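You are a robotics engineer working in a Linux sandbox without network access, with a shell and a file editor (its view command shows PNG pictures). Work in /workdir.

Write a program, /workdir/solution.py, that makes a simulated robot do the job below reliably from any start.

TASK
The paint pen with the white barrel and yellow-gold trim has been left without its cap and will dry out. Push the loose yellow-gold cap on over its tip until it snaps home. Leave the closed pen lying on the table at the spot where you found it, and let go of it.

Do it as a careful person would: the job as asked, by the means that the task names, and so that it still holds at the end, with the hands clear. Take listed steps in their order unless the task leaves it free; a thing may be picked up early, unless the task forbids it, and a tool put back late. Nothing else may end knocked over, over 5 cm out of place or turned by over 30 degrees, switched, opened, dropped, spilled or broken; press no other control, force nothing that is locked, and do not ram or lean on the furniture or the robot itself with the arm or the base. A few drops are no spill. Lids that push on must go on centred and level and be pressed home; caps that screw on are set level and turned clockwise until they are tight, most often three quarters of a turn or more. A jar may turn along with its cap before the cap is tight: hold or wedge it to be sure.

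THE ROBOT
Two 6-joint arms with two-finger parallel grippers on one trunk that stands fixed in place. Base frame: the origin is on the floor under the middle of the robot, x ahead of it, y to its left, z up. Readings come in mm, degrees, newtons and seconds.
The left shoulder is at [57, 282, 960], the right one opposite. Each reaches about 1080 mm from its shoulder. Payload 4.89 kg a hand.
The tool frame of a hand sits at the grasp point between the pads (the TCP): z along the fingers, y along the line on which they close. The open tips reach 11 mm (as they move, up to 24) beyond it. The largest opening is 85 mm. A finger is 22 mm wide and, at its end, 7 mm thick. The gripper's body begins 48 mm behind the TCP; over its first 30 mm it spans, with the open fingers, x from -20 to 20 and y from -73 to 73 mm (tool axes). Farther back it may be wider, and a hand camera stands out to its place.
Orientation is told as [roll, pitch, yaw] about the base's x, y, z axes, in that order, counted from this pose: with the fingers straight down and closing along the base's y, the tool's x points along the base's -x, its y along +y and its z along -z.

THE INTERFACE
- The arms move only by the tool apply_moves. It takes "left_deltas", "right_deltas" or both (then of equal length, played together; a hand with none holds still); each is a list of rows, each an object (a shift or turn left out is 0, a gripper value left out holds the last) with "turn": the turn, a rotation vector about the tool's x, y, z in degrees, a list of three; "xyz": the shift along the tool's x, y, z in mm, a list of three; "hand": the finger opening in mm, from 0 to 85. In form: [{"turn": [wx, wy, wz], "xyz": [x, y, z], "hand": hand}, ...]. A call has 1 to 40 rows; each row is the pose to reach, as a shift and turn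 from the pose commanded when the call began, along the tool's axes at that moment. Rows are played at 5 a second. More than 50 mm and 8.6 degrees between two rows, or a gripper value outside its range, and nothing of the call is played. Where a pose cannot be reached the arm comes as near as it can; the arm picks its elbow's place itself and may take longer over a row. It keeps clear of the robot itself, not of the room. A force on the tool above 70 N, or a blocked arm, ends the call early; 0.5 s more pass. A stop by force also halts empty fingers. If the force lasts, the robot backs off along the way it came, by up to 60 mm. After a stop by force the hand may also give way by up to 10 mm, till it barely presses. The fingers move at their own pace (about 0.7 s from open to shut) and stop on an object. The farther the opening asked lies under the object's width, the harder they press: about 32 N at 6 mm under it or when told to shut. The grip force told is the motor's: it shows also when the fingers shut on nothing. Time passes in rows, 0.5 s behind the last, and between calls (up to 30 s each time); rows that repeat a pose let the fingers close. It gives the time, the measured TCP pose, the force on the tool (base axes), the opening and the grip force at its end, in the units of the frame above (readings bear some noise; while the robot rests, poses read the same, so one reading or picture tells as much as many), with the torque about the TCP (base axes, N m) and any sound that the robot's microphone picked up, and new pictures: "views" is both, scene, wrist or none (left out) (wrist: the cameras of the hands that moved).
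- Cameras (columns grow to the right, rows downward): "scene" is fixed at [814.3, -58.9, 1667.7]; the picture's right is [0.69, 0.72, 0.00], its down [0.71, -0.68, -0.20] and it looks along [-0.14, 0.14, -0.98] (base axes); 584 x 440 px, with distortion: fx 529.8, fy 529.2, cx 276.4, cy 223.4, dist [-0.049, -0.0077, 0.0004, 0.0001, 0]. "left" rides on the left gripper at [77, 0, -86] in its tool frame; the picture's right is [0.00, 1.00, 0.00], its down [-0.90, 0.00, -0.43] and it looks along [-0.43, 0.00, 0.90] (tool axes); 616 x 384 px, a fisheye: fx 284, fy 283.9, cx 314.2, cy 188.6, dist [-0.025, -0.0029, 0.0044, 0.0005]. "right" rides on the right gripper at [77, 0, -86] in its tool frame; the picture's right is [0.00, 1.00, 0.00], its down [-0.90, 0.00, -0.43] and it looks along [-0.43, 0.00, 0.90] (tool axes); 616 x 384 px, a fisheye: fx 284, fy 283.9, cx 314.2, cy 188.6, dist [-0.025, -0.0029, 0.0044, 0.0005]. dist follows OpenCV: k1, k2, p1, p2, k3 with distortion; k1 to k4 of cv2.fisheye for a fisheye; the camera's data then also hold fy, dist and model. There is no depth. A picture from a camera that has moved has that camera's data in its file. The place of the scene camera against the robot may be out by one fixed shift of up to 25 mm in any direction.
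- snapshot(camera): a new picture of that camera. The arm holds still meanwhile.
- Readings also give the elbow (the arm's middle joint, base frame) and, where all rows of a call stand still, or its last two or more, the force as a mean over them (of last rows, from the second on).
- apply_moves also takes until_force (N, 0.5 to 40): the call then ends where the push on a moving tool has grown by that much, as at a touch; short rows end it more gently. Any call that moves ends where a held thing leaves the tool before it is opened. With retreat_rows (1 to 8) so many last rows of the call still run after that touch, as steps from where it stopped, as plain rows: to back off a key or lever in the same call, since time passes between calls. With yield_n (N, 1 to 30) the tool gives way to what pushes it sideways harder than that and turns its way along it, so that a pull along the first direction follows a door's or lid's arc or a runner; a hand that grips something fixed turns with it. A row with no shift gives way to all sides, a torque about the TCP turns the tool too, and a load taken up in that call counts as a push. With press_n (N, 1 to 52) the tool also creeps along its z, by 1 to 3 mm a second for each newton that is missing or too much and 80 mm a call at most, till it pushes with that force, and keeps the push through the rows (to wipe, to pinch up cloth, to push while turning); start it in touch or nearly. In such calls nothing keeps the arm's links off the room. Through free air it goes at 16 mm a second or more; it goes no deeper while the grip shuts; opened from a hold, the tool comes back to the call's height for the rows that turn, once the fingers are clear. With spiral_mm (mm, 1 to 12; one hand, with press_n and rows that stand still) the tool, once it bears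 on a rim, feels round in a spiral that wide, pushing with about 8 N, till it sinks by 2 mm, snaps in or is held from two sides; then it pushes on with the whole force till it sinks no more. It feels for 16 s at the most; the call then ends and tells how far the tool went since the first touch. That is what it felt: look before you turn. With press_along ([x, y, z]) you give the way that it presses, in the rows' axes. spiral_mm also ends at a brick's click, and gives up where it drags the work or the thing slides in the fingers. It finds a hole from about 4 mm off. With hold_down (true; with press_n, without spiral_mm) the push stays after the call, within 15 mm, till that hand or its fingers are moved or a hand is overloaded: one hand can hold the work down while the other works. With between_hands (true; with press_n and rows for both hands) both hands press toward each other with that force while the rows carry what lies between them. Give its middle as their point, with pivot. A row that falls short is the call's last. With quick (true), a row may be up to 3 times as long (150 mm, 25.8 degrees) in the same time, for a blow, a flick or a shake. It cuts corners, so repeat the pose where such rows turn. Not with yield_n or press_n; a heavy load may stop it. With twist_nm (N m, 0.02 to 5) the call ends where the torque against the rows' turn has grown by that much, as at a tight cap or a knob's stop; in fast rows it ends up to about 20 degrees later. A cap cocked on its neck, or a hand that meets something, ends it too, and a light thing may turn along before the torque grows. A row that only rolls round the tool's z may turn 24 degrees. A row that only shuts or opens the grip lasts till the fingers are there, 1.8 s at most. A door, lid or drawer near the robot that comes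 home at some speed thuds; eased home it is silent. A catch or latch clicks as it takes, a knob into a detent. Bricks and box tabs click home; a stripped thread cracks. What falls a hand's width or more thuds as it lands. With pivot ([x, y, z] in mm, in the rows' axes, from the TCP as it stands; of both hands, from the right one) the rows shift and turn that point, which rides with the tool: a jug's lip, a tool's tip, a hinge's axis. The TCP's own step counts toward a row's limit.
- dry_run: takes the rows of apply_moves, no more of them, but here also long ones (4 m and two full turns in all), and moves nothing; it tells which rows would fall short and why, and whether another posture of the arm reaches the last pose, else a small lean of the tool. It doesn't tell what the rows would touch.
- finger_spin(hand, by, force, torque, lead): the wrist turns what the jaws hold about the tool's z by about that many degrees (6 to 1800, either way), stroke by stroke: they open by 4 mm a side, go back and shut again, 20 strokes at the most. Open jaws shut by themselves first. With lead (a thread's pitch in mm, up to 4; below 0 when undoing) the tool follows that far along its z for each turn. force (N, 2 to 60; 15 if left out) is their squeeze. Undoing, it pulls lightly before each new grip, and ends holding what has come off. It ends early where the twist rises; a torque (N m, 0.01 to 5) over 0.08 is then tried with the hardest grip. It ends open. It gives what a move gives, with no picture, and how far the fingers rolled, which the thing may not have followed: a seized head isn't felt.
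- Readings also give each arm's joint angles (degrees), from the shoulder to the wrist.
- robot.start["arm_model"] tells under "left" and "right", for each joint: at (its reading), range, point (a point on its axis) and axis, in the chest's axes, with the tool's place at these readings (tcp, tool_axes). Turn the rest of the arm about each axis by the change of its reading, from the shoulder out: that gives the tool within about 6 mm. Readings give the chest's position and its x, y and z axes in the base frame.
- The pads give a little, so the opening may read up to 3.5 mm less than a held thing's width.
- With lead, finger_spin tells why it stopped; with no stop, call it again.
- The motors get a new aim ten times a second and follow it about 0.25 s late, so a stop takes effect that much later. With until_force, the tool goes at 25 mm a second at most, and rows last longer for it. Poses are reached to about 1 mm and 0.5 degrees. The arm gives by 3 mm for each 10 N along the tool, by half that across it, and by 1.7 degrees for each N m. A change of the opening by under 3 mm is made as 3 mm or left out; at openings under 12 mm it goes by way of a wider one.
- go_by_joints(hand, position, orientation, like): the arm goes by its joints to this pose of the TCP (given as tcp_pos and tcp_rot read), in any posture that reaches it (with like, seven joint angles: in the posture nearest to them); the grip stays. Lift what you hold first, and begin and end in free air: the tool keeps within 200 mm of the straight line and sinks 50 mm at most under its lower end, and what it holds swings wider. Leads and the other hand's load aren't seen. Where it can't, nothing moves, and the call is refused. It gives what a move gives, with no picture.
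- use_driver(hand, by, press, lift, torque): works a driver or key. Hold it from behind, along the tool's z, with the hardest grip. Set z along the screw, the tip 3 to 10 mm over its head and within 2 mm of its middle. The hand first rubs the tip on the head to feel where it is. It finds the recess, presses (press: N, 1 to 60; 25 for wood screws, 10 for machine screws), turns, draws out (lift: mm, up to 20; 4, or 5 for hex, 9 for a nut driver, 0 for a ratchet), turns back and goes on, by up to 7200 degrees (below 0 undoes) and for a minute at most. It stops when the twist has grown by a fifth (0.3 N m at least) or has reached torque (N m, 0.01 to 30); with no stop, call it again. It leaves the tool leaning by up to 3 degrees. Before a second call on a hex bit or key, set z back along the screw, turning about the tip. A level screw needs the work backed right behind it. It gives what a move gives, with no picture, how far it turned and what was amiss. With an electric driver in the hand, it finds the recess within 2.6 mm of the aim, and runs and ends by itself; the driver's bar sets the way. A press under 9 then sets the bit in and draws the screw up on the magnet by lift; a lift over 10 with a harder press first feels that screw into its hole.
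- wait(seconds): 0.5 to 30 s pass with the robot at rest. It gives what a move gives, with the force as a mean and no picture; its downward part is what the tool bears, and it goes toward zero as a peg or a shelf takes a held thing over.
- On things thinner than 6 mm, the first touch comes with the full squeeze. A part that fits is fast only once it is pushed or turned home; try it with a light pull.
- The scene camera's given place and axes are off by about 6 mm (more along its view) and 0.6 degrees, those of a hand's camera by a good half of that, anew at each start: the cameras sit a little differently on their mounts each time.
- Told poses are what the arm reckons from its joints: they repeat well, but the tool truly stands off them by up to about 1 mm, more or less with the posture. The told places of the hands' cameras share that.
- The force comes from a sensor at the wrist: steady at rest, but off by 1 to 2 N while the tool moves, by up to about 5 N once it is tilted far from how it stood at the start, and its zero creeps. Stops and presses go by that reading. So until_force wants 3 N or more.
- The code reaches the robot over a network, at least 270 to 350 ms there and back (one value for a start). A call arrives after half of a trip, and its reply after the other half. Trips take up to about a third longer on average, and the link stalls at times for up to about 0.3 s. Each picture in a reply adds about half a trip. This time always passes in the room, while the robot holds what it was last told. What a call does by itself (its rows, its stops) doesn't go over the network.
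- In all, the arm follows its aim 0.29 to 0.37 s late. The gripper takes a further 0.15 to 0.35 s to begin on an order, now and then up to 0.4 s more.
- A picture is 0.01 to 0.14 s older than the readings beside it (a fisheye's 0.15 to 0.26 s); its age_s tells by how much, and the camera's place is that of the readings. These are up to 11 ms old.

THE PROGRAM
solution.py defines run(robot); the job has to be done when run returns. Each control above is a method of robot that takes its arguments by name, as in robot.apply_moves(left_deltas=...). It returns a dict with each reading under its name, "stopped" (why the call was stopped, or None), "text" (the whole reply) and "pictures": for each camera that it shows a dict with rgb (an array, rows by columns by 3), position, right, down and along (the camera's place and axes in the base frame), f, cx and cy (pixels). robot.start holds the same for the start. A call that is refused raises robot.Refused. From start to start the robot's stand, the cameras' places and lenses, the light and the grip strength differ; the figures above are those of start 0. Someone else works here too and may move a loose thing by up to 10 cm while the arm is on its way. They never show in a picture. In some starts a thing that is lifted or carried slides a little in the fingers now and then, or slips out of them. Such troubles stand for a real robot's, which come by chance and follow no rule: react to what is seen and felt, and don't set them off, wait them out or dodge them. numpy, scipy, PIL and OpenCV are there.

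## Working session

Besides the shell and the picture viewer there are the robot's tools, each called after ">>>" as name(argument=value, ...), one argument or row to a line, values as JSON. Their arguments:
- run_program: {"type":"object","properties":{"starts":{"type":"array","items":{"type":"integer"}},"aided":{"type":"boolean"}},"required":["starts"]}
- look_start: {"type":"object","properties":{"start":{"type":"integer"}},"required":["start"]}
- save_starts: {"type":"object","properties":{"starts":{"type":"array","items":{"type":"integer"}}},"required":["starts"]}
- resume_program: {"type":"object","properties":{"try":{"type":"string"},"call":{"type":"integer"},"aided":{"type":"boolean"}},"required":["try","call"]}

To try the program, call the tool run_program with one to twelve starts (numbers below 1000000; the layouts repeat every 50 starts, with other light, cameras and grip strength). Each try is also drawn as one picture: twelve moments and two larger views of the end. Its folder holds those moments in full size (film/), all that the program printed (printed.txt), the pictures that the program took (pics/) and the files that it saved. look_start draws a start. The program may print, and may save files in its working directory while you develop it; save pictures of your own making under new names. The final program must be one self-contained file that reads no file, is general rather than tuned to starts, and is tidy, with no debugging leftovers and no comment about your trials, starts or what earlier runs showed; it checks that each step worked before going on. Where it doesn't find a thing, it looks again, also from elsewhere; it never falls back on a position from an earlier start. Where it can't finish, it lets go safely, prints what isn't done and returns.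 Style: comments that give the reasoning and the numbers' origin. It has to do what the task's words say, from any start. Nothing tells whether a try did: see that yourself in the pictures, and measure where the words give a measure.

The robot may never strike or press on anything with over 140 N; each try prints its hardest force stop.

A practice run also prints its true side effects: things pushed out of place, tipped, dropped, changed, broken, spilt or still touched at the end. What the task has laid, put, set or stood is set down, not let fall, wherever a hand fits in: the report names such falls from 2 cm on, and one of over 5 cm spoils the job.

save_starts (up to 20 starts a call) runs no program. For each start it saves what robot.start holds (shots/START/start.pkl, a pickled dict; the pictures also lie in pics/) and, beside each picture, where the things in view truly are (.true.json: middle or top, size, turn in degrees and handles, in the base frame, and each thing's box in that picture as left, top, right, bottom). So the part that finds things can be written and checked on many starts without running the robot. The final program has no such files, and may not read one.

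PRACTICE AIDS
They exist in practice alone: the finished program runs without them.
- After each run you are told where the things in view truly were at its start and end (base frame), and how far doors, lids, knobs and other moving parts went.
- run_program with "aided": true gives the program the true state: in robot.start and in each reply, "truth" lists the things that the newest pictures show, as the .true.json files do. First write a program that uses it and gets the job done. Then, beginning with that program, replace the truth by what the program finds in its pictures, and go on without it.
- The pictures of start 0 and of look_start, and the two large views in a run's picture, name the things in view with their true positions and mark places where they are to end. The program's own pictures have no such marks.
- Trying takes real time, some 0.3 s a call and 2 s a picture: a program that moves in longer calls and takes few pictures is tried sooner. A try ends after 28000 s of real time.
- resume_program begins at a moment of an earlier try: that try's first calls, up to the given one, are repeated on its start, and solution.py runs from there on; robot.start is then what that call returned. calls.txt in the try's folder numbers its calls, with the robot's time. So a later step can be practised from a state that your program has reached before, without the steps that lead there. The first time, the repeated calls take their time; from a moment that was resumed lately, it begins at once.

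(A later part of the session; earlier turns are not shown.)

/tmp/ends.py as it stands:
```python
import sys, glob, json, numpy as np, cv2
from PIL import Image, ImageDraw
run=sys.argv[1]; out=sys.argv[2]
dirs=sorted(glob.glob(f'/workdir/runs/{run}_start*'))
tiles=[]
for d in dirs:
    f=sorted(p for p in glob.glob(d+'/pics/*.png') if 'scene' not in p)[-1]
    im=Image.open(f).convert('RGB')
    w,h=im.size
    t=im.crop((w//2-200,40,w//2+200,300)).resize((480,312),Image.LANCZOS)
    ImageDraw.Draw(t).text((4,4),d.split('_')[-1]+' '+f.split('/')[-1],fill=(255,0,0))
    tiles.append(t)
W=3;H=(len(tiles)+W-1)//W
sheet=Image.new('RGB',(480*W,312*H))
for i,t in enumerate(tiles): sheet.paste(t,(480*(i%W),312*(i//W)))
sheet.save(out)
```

View /workdir/pics/ends025.png

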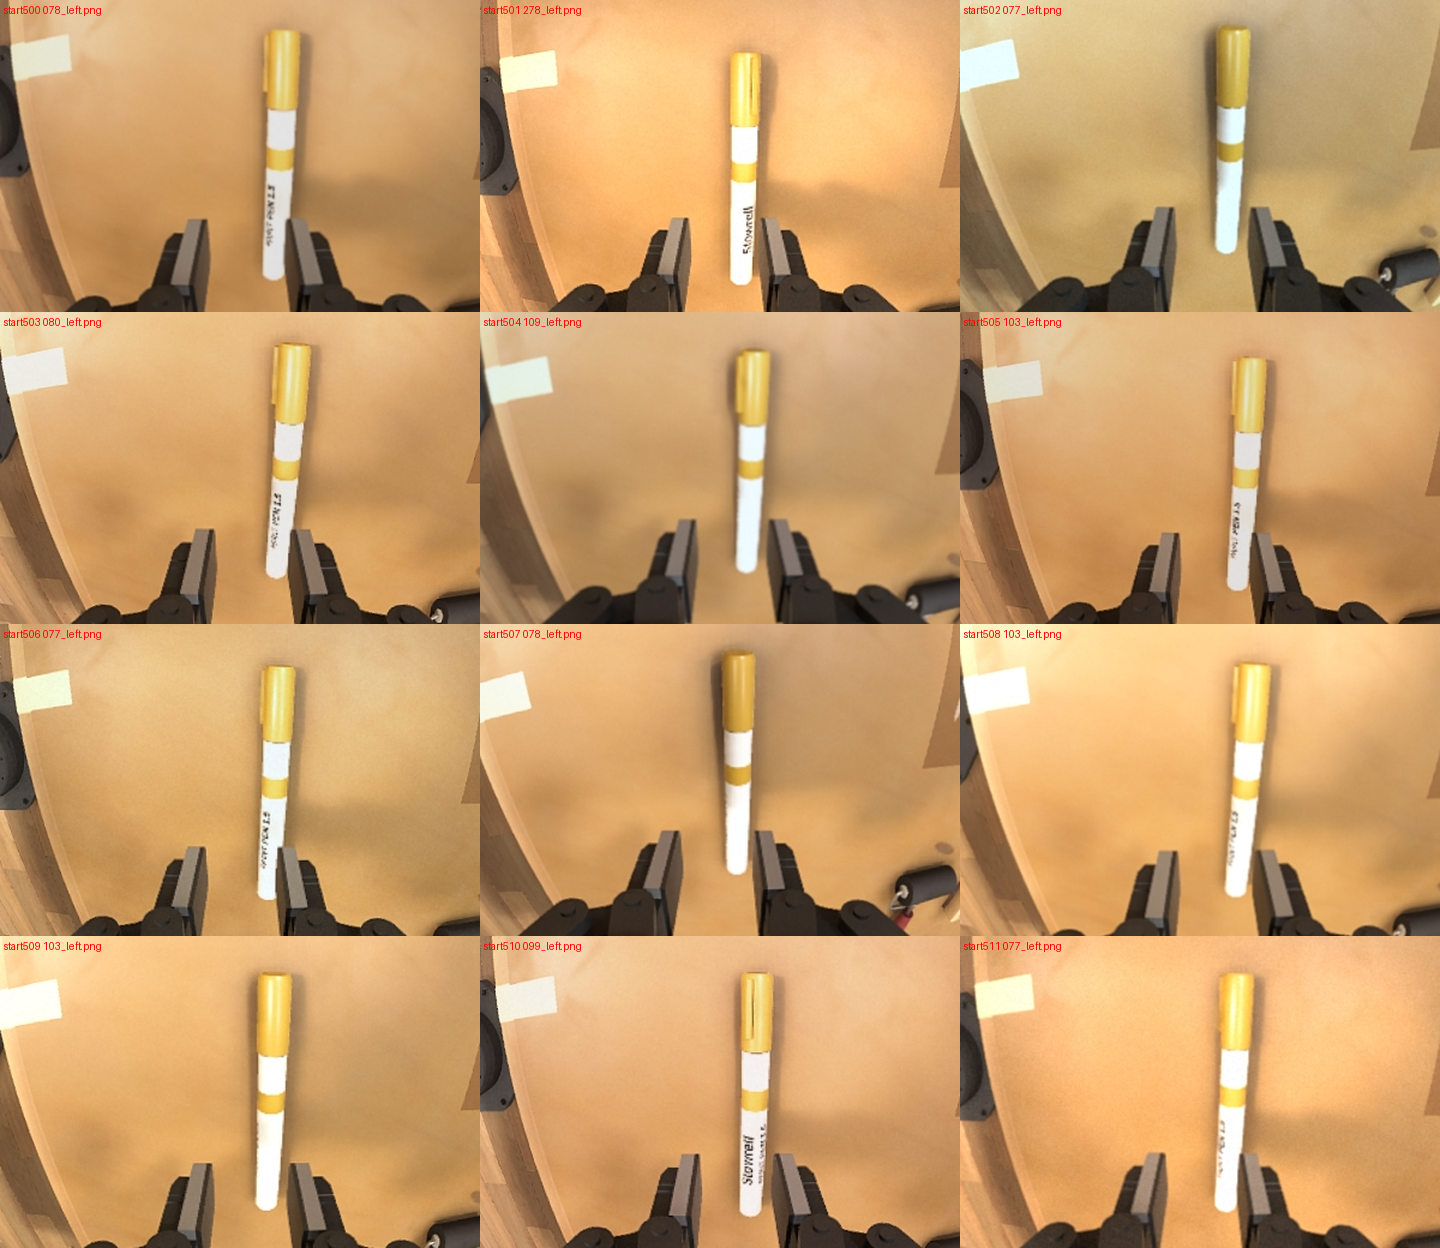

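>>> run_program(
  starts=[612,723,834,945,1116,1227,1338,1449,1520,1631,1742,1853],
)

```text
start 612: the program ran to its end; ended at 201 s after 104 calls; force stops 0; side effects: none; picture: runs/026_start612/film.png
truly, at the start (base frame, mm): paint pen middle [971.0, 113.0, 766.0], turned -1.0 degrees
truly, at the end (base frame, mm): paint pen middle [980.0, 112.0, 767.0], turned 179.0 degrees
truly, parts that move: brayer roller turns from 0 (shut) to 360 (open) degrees: 0.3 at the start, 0.3 to 0.3 on the way, 0.3 at the end; sepia ink pad lid turns from 0 (shut) to 170 (open) degrees: -0 at the start, -0 to -0 on the way, -0 at the end; heat tool switch slides from 0 (shut) to 12 (open) mm: 0 at the start, 0 to 0 on the way, 0 at the end
Setback: the pen slipped out of the fingers.
Setback: the cap slipped out of the fingers.
Done: the cap is snapped home and the pen lies where it was found.

start 723: the program ran to its end; ended at 125 s after 63 calls; force stops 0; side effects: none; picture: runs/026_start723/film.png
truly, at the start (base frame, mm): paint pen middle [921.0, 113.0, 766.0], turned -1.0 degrees; pen cap middle [930.0, -99.0, 777.0], turned -90.0 degrees
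truly, at the end (base frame, mm): paint pen middle [928.0, 111.0, 767.0], turned 179.0 degrees
truly, parts that move: brayer roller turns from 0 (shut) to 360 (open) degrees: 0.3 at the start, 0.3 to 0.3 on the way, 0.3 at the end; sepia ink pad lid turns from 0 (shut) to 170 (open) degrees: -0 at the start, -0 to -0 on the way, -0 at the end; heat tool switch slides from 0 (shut) to 12 (open) mm: 0 at the start, 0 to 0 on the way, 0 at the end; teal paint flip lid turns from 0 (shut) to 160 (open) degrees: -0 at the start, -0 to -0 on the way, -0 at the end
Done: the cap is snapped home and the pen lies where it was found.

start 834: the program ran to its end; ended at 133 s after 65 calls; force stops 0; side effects: none; picture: runs/026_start834/film.png
truly, at the start (base frame, mm): paint pen middle [921.0, 63.0, 766.0], turned -1.0 degrees
truly, at the end (base frame, mm): paint pen middle [924.0, 63.0, 768.0], turned 10.0 degrees; pen cap middle [924.0, 117.0, 769.0], turned -9.0 degrees
truly, parts that move: brayer roller turns from 0 (shut) to 360 (open) degrees: 0.3 at the start, 0.3 to 0.3 on the way, 0.3 at the end; sepia ink pad lid turns from 0 (shut) to 170 (open) degrees: -0 at the start, -0 to -0 on the way, -0 at the end; heat tool switch slides from 0 (shut) to 12 (open) mm: 0 at the start, 0 to 0 on the way, 0 at the end
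Done: the cap is snapped home and the pen lies where it was found.

start 945: the program ran to its end; ended at 125 s after 62 calls; force stops 0; side effects: none; picture: runs/026_start945/film.png
truly, at the start (base frame, mm): paint pen middle [921.0, 113.0, 766.0], turned -1.0 degrees
truly, at the end (base frame, mm): paint pen middle [920.0, 113.0, 768.0], turned 10.0 degrees; pen cap middle [921.0, 166.0, 769.0], turned -8.0 degrees
truly, parts that move: brayer roller turns from 0 (shut) to 360 (open) degrees: 0.3 at the start, 0.3 to 0.3 on the way, 0.3 at the end; sepia ink pad lid turns from 0 (shut) to 170 (open) degrees: -0 at the start, -0 to -0 on the way, -0 at the end; heat tool switch slides from 0 (shut) to 12 (open) mm: 0 at the start, 0 to 0 on the way, 0 at the end
Done: the cap is snapped home and the pen lies where it was found.

start 1116: the program ran to its end; ended at 126 s after 62 calls; force stops 0; side effects: none; picture: runs/026_start1116/film.png
truly, at the start (base frame, mm): paint pen middle [871.0, 163.0, 766.0], turned -1.0 degrees; pen cap middle [880.0, -49.0, 777.0], turned -90.0 degrees
truly, at the end (base frame, mm): paint pen middle [877.0, 161.0, 767.0], turned 179.0 degrees; pen cap middle [877.0, 215.0, 766.0], turned -1.0 degrees
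truly, parts that move: brayer roller turns from 0 (shut) to 360 (open) degrees: 0.3 at the start, 0.3 to 0.3 on the way, 0.3 at the end; sepia ink pad lid turns from 0 (shut) to 170 (open) degrees: -0 at the start, -0 to -0 on the way, -0 at the end; heat tool switch slides from 0 (shut) to 12 (open) mm: 0 at the start, 0 to 0 on the way, 0 at the end
Done: the cap is snapped home and the pen lies where it was found.

start 1227: the program ran to its end; ended at 169 s after 84 calls; force stops 0; side effects: none; picture: runs/026_start1227/film.png
truly, at the start (base frame, mm): paint pen middle [921.0, 113.0, 766.0], turned -1.0 degrees; pen cap middle [930.0, -99.0, 777.0], turned -90.0 degrees
truly, at the end (base frame, mm): paint pen middle [926.0, 113.0, 767.0], turned 179.0 degrees; pen cap middle [928.0, 166.0, 766.0], turned 179.0 degrees
truly, parts that move: brayer roller turns from 0 (shut) to 360 (open) degrees: 0.3 at the start, 0.3 to 0.3 on the way, 0.3 at the end; sepia ink pad lid turns from 0 (shut) to 170 (open) degrees: -0 at the start, -0 to -0 on the way, -0 at the end
Setback: the cap slipped out of the fingers.
Done: the cap is snapped home and the pen lies where it was found.

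start 1338: the program ran to its end; ended at 145 s after 76 calls; force stops 0; side effects: none; picture: runs/026_start1338/film.png
truly, at the start (base frame, mm): paint pen middle [971.0, 113.0, 766.0], turned -1.0 degrees; pen cap middle [980.0, -99.0, 777.0], turned -90.0 degrees
truly, at the end (base frame, mm): paint pen middle [973.0, 113.0, 768.0], turned 11.0 degrees
truly, parts that move: brayer roller turns from 0 (shut) to 360 (open) degrees: 0.3 at the start, 0.3 to 0.3 on the way, 0.3 at the end; sepia ink pad lid turns from 0 (shut) to 170 (open) degrees: -0 at the start, -0 to -0 on the way, -0 at the end; heat tool switch slides from 0 (shut) to 12 (open) mm: 0 at the start, 0 to 0 on the way, 0 at the end
Done: the cap is snapped home and the pen lies where it was found.

start 1449: the program ran to its end; ended at 130 s after 66 calls; force stops 0; side effects: none; picture: runs/026_start1449/film.png
truly, at the start (base frame, mm): paint pen middle [921.0, 63.0, 766.0], turned -1.0 degrees; pen cap middle [930.0, -149.0, 777.0], turned -90.0 degrees
truly, at the end (base frame, mm): paint pen middle [922.0, 62.0, 768.0], turned 11.0 degrees; pen cap middle [921.0, 116.0, 769.0], turned -11.0 degrees
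truly, parts that move: brayer roller turns from 0 (shut) to 360 (open) degrees: 0.3 at the start, 0.3 to 0.3 on the way, 0.3 at the end; sepia ink pad lid turns from 0 (shut) to 170 (open) degrees: -0 at the start, -0 to -0 on the way, -0 at the end
Done: the cap is snapped home and the pen lies where it was found.

start 1520: the program ran to its end; ended at 118 s after 60 calls; force stops 0; side effects: none; picture: runs/026_start1520/film.png
truly, at the start (base frame, mm): paint pen middle [871.0, 113.0, 766.0], turned -1.0 degrees; pen cap middle [880.0, -99.0, 777.0], turned -90.0 degrees
truly, at the end (base frame, mm): paint pen middle [877.0, 113.0, 767.0], turned 178.0 degrees; pen cap middle [877.0, 166.0, 766.0], turned -1.0 degrees
truly, parts that move: brayer roller turns from 0 (shut) to 360 (open) degrees: 0.3 at the start, 0.3 to 0.3 on the way, 0.3 at the end; sepia ink pad lid turns from 0 (shut) to 170 (open) degrees: -0 at the start, -0 to -0 on the way, -0 at the end; heat tool switch slides from 0 (shut) to 12 (open) mm: 0 at the start, 0 to 0 on the way, 0 at the end
Done: the cap is snapped home and the pen lies where it was found.

start 1631: the program ran to its end; ended at 131 s after 65 calls; force stops 0; side effects: none; picture: runs/026_start1631/film.png
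truly, at the start (base frame, mm): paint pen middle [921.0, 63.0, 766.0], turned -1.0 degrees
truly, at the end (base frame, mm): paint pen middle [922.0, 63.0, 768.0], turned 10.0 degrees
truly, parts that move: brayer roller turns from 0 (shut) to 360 (open) degrees: 0.3 at the start, 0.3 to 0.3 on the way, 0.3 at the end; sepia ink pad lid turns from 0 (shut) to 170 (open) degrees: -0 at the start, -0 to -0 on the way, -0 at the end; heat tool switch slides from 0 (shut) to 12 (open) mm: 0 at the start, 0 to 0 on the way, 0 at the end
Done: the cap is snapped home and the pen lies where it was found.

start 1742: the program ran to its end; ended at 126 s after 64 calls; force stops 0; side effects: none; picture: runs/026_start1742/film.png
truly, at the start (base frame, mm): paint pen middle [921.0, 63.0, 766.0], turned -1.0 degrees
truly, at the end (base frame, mm): paint pen middle [921.0, 63.0, 768.0], turned 10.0 degrees; pen cap middle [922.0, 117.0, 769.0], turned -10.0 degrees
truly, parts that move: brayer roller turns from 0 (shut) to 360 (open) degrees: 0.3 at the start, 0.3 to 0.3 on the way, 0.3 at the end; sepia ink pad lid turns from 0 (shut) to 170 (open) degrees: -0 at the start, -0 to -0 on the way, -0 at the end; heat tool switch slides from 0 (shut) to 12 (open) mm: 0 at the start, 0 to 0 on the way, 0 at the end
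Done: the cap is snapped home and the pen lies where it was found.

start 1853: the program ran to its end; ended at 130 s after 64 calls; force stops 0; side effects: none; picture: runs/026_start1853/film.png
truly, at the start (base frame, mm): paint pen middle [921.0, 113.0, 766.0], turned -1.0 degrees; pen cap middle [930.0, -99.0, 777.0], turned -90.0 degrees
truly, at the end (base frame, mm): paint pen middle [927.0, 114.0, 767.0], turned 179.0 degrees
truly, parts that move: brayer roller turns from 0 (shut) to 360 (open) degrees: 0.3 at the start, 0.3 to 0.3 on the way, 0.3 at the end; sepia ink pad lid turns from 0 (shut) to 170 (open) degrees: -0 at the start, -0 to -0 on the way, -0 at the end; heat tool switch slides from 0 (shut) to 12 (open) mm: 0 at the start, 0 to 0 on the way, 0 at the end
Done: the cap is snapped home and the pen lies where it was found.
```

View /workdir/runs/025_start501/film.png

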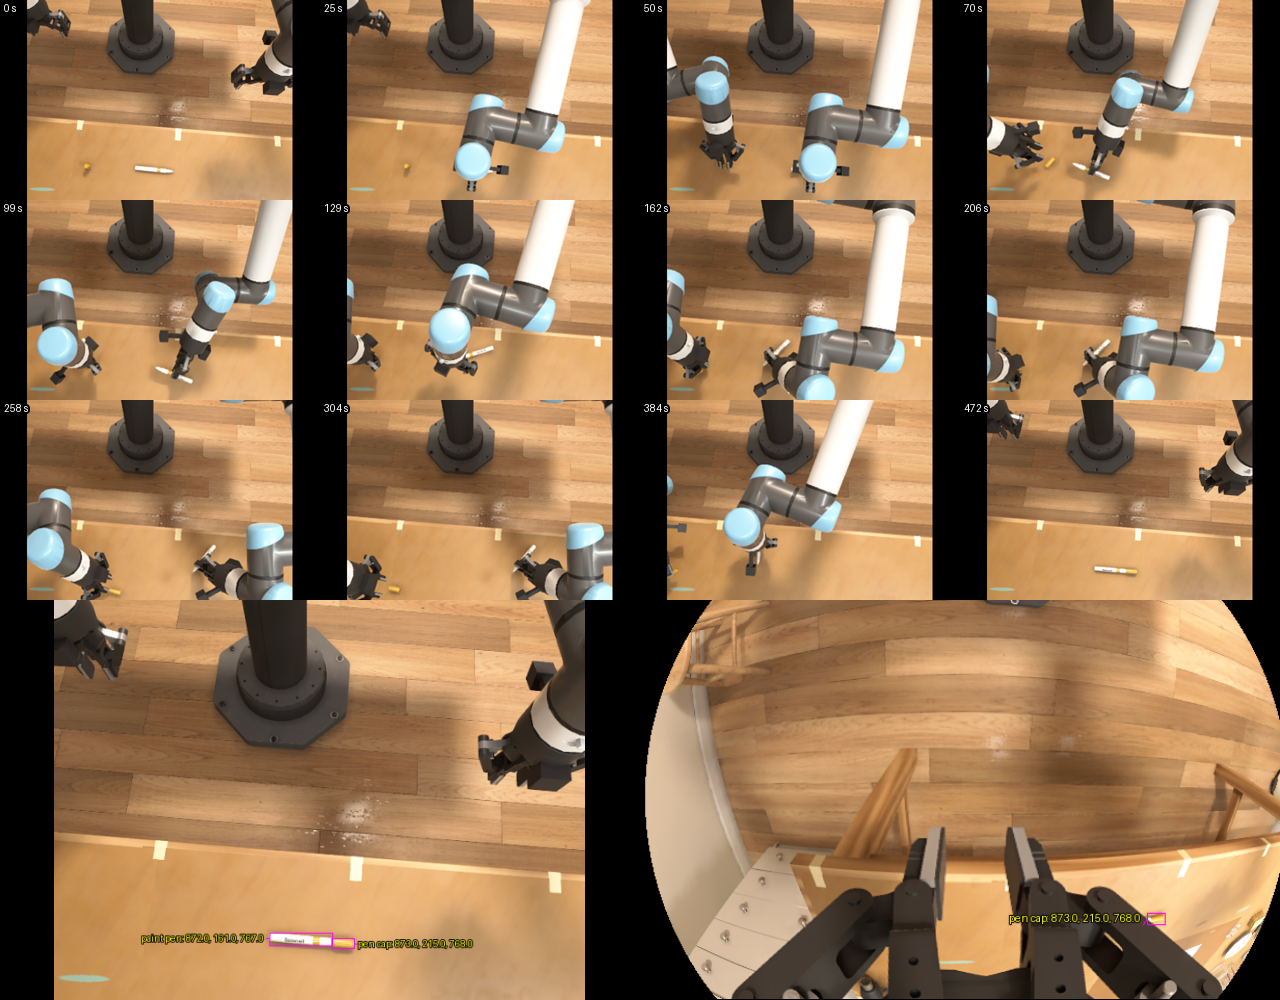

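```bash
cd /workdir; python3 /tmp/ends.py 026 /workdir/pics/ends026.png; md5sum solution.py runs/025_start*/solution.py runs/026_start*/solution.py | cut -d' ' -f1 | sort | uniq -c; echo "tries with slips:"; grep -l slipped runs/025_start*/printed.txt runs/026_start*/printed.txt | wc -l; cat runs/025_start*/printed.txt runs/026_start*/printed.txt | sort | uniq -c
```

```text
     25 378ff296e77b81c6152369ae95879f51
tries with slips:
8
     24 Done: the cap is snapped home and the pen lies where it was found.
      7 Setback: the cap slipped out of the fingers.
      1 Setback: the capped pen slipped out of the fingers.
      1 Setback: the pen is not seen where it should be held.
      5 Setback: the pen slipped out of the fingers.
```

View /workdir/pics/ends026.png

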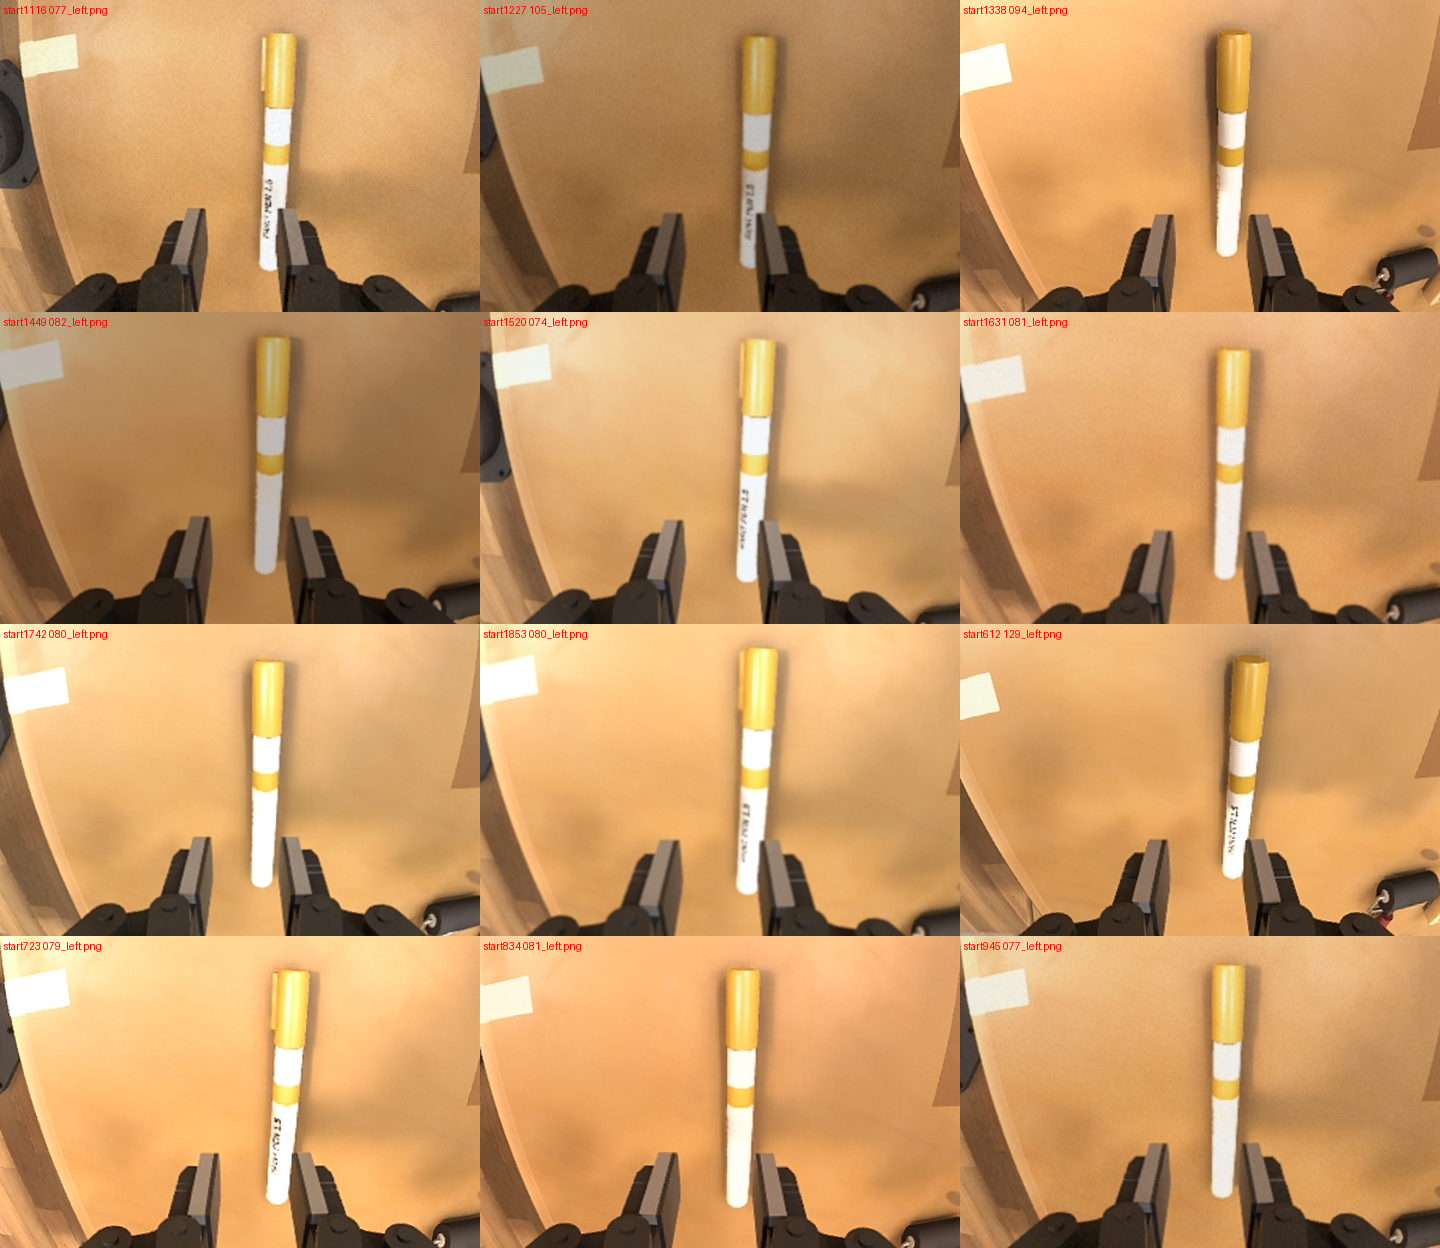

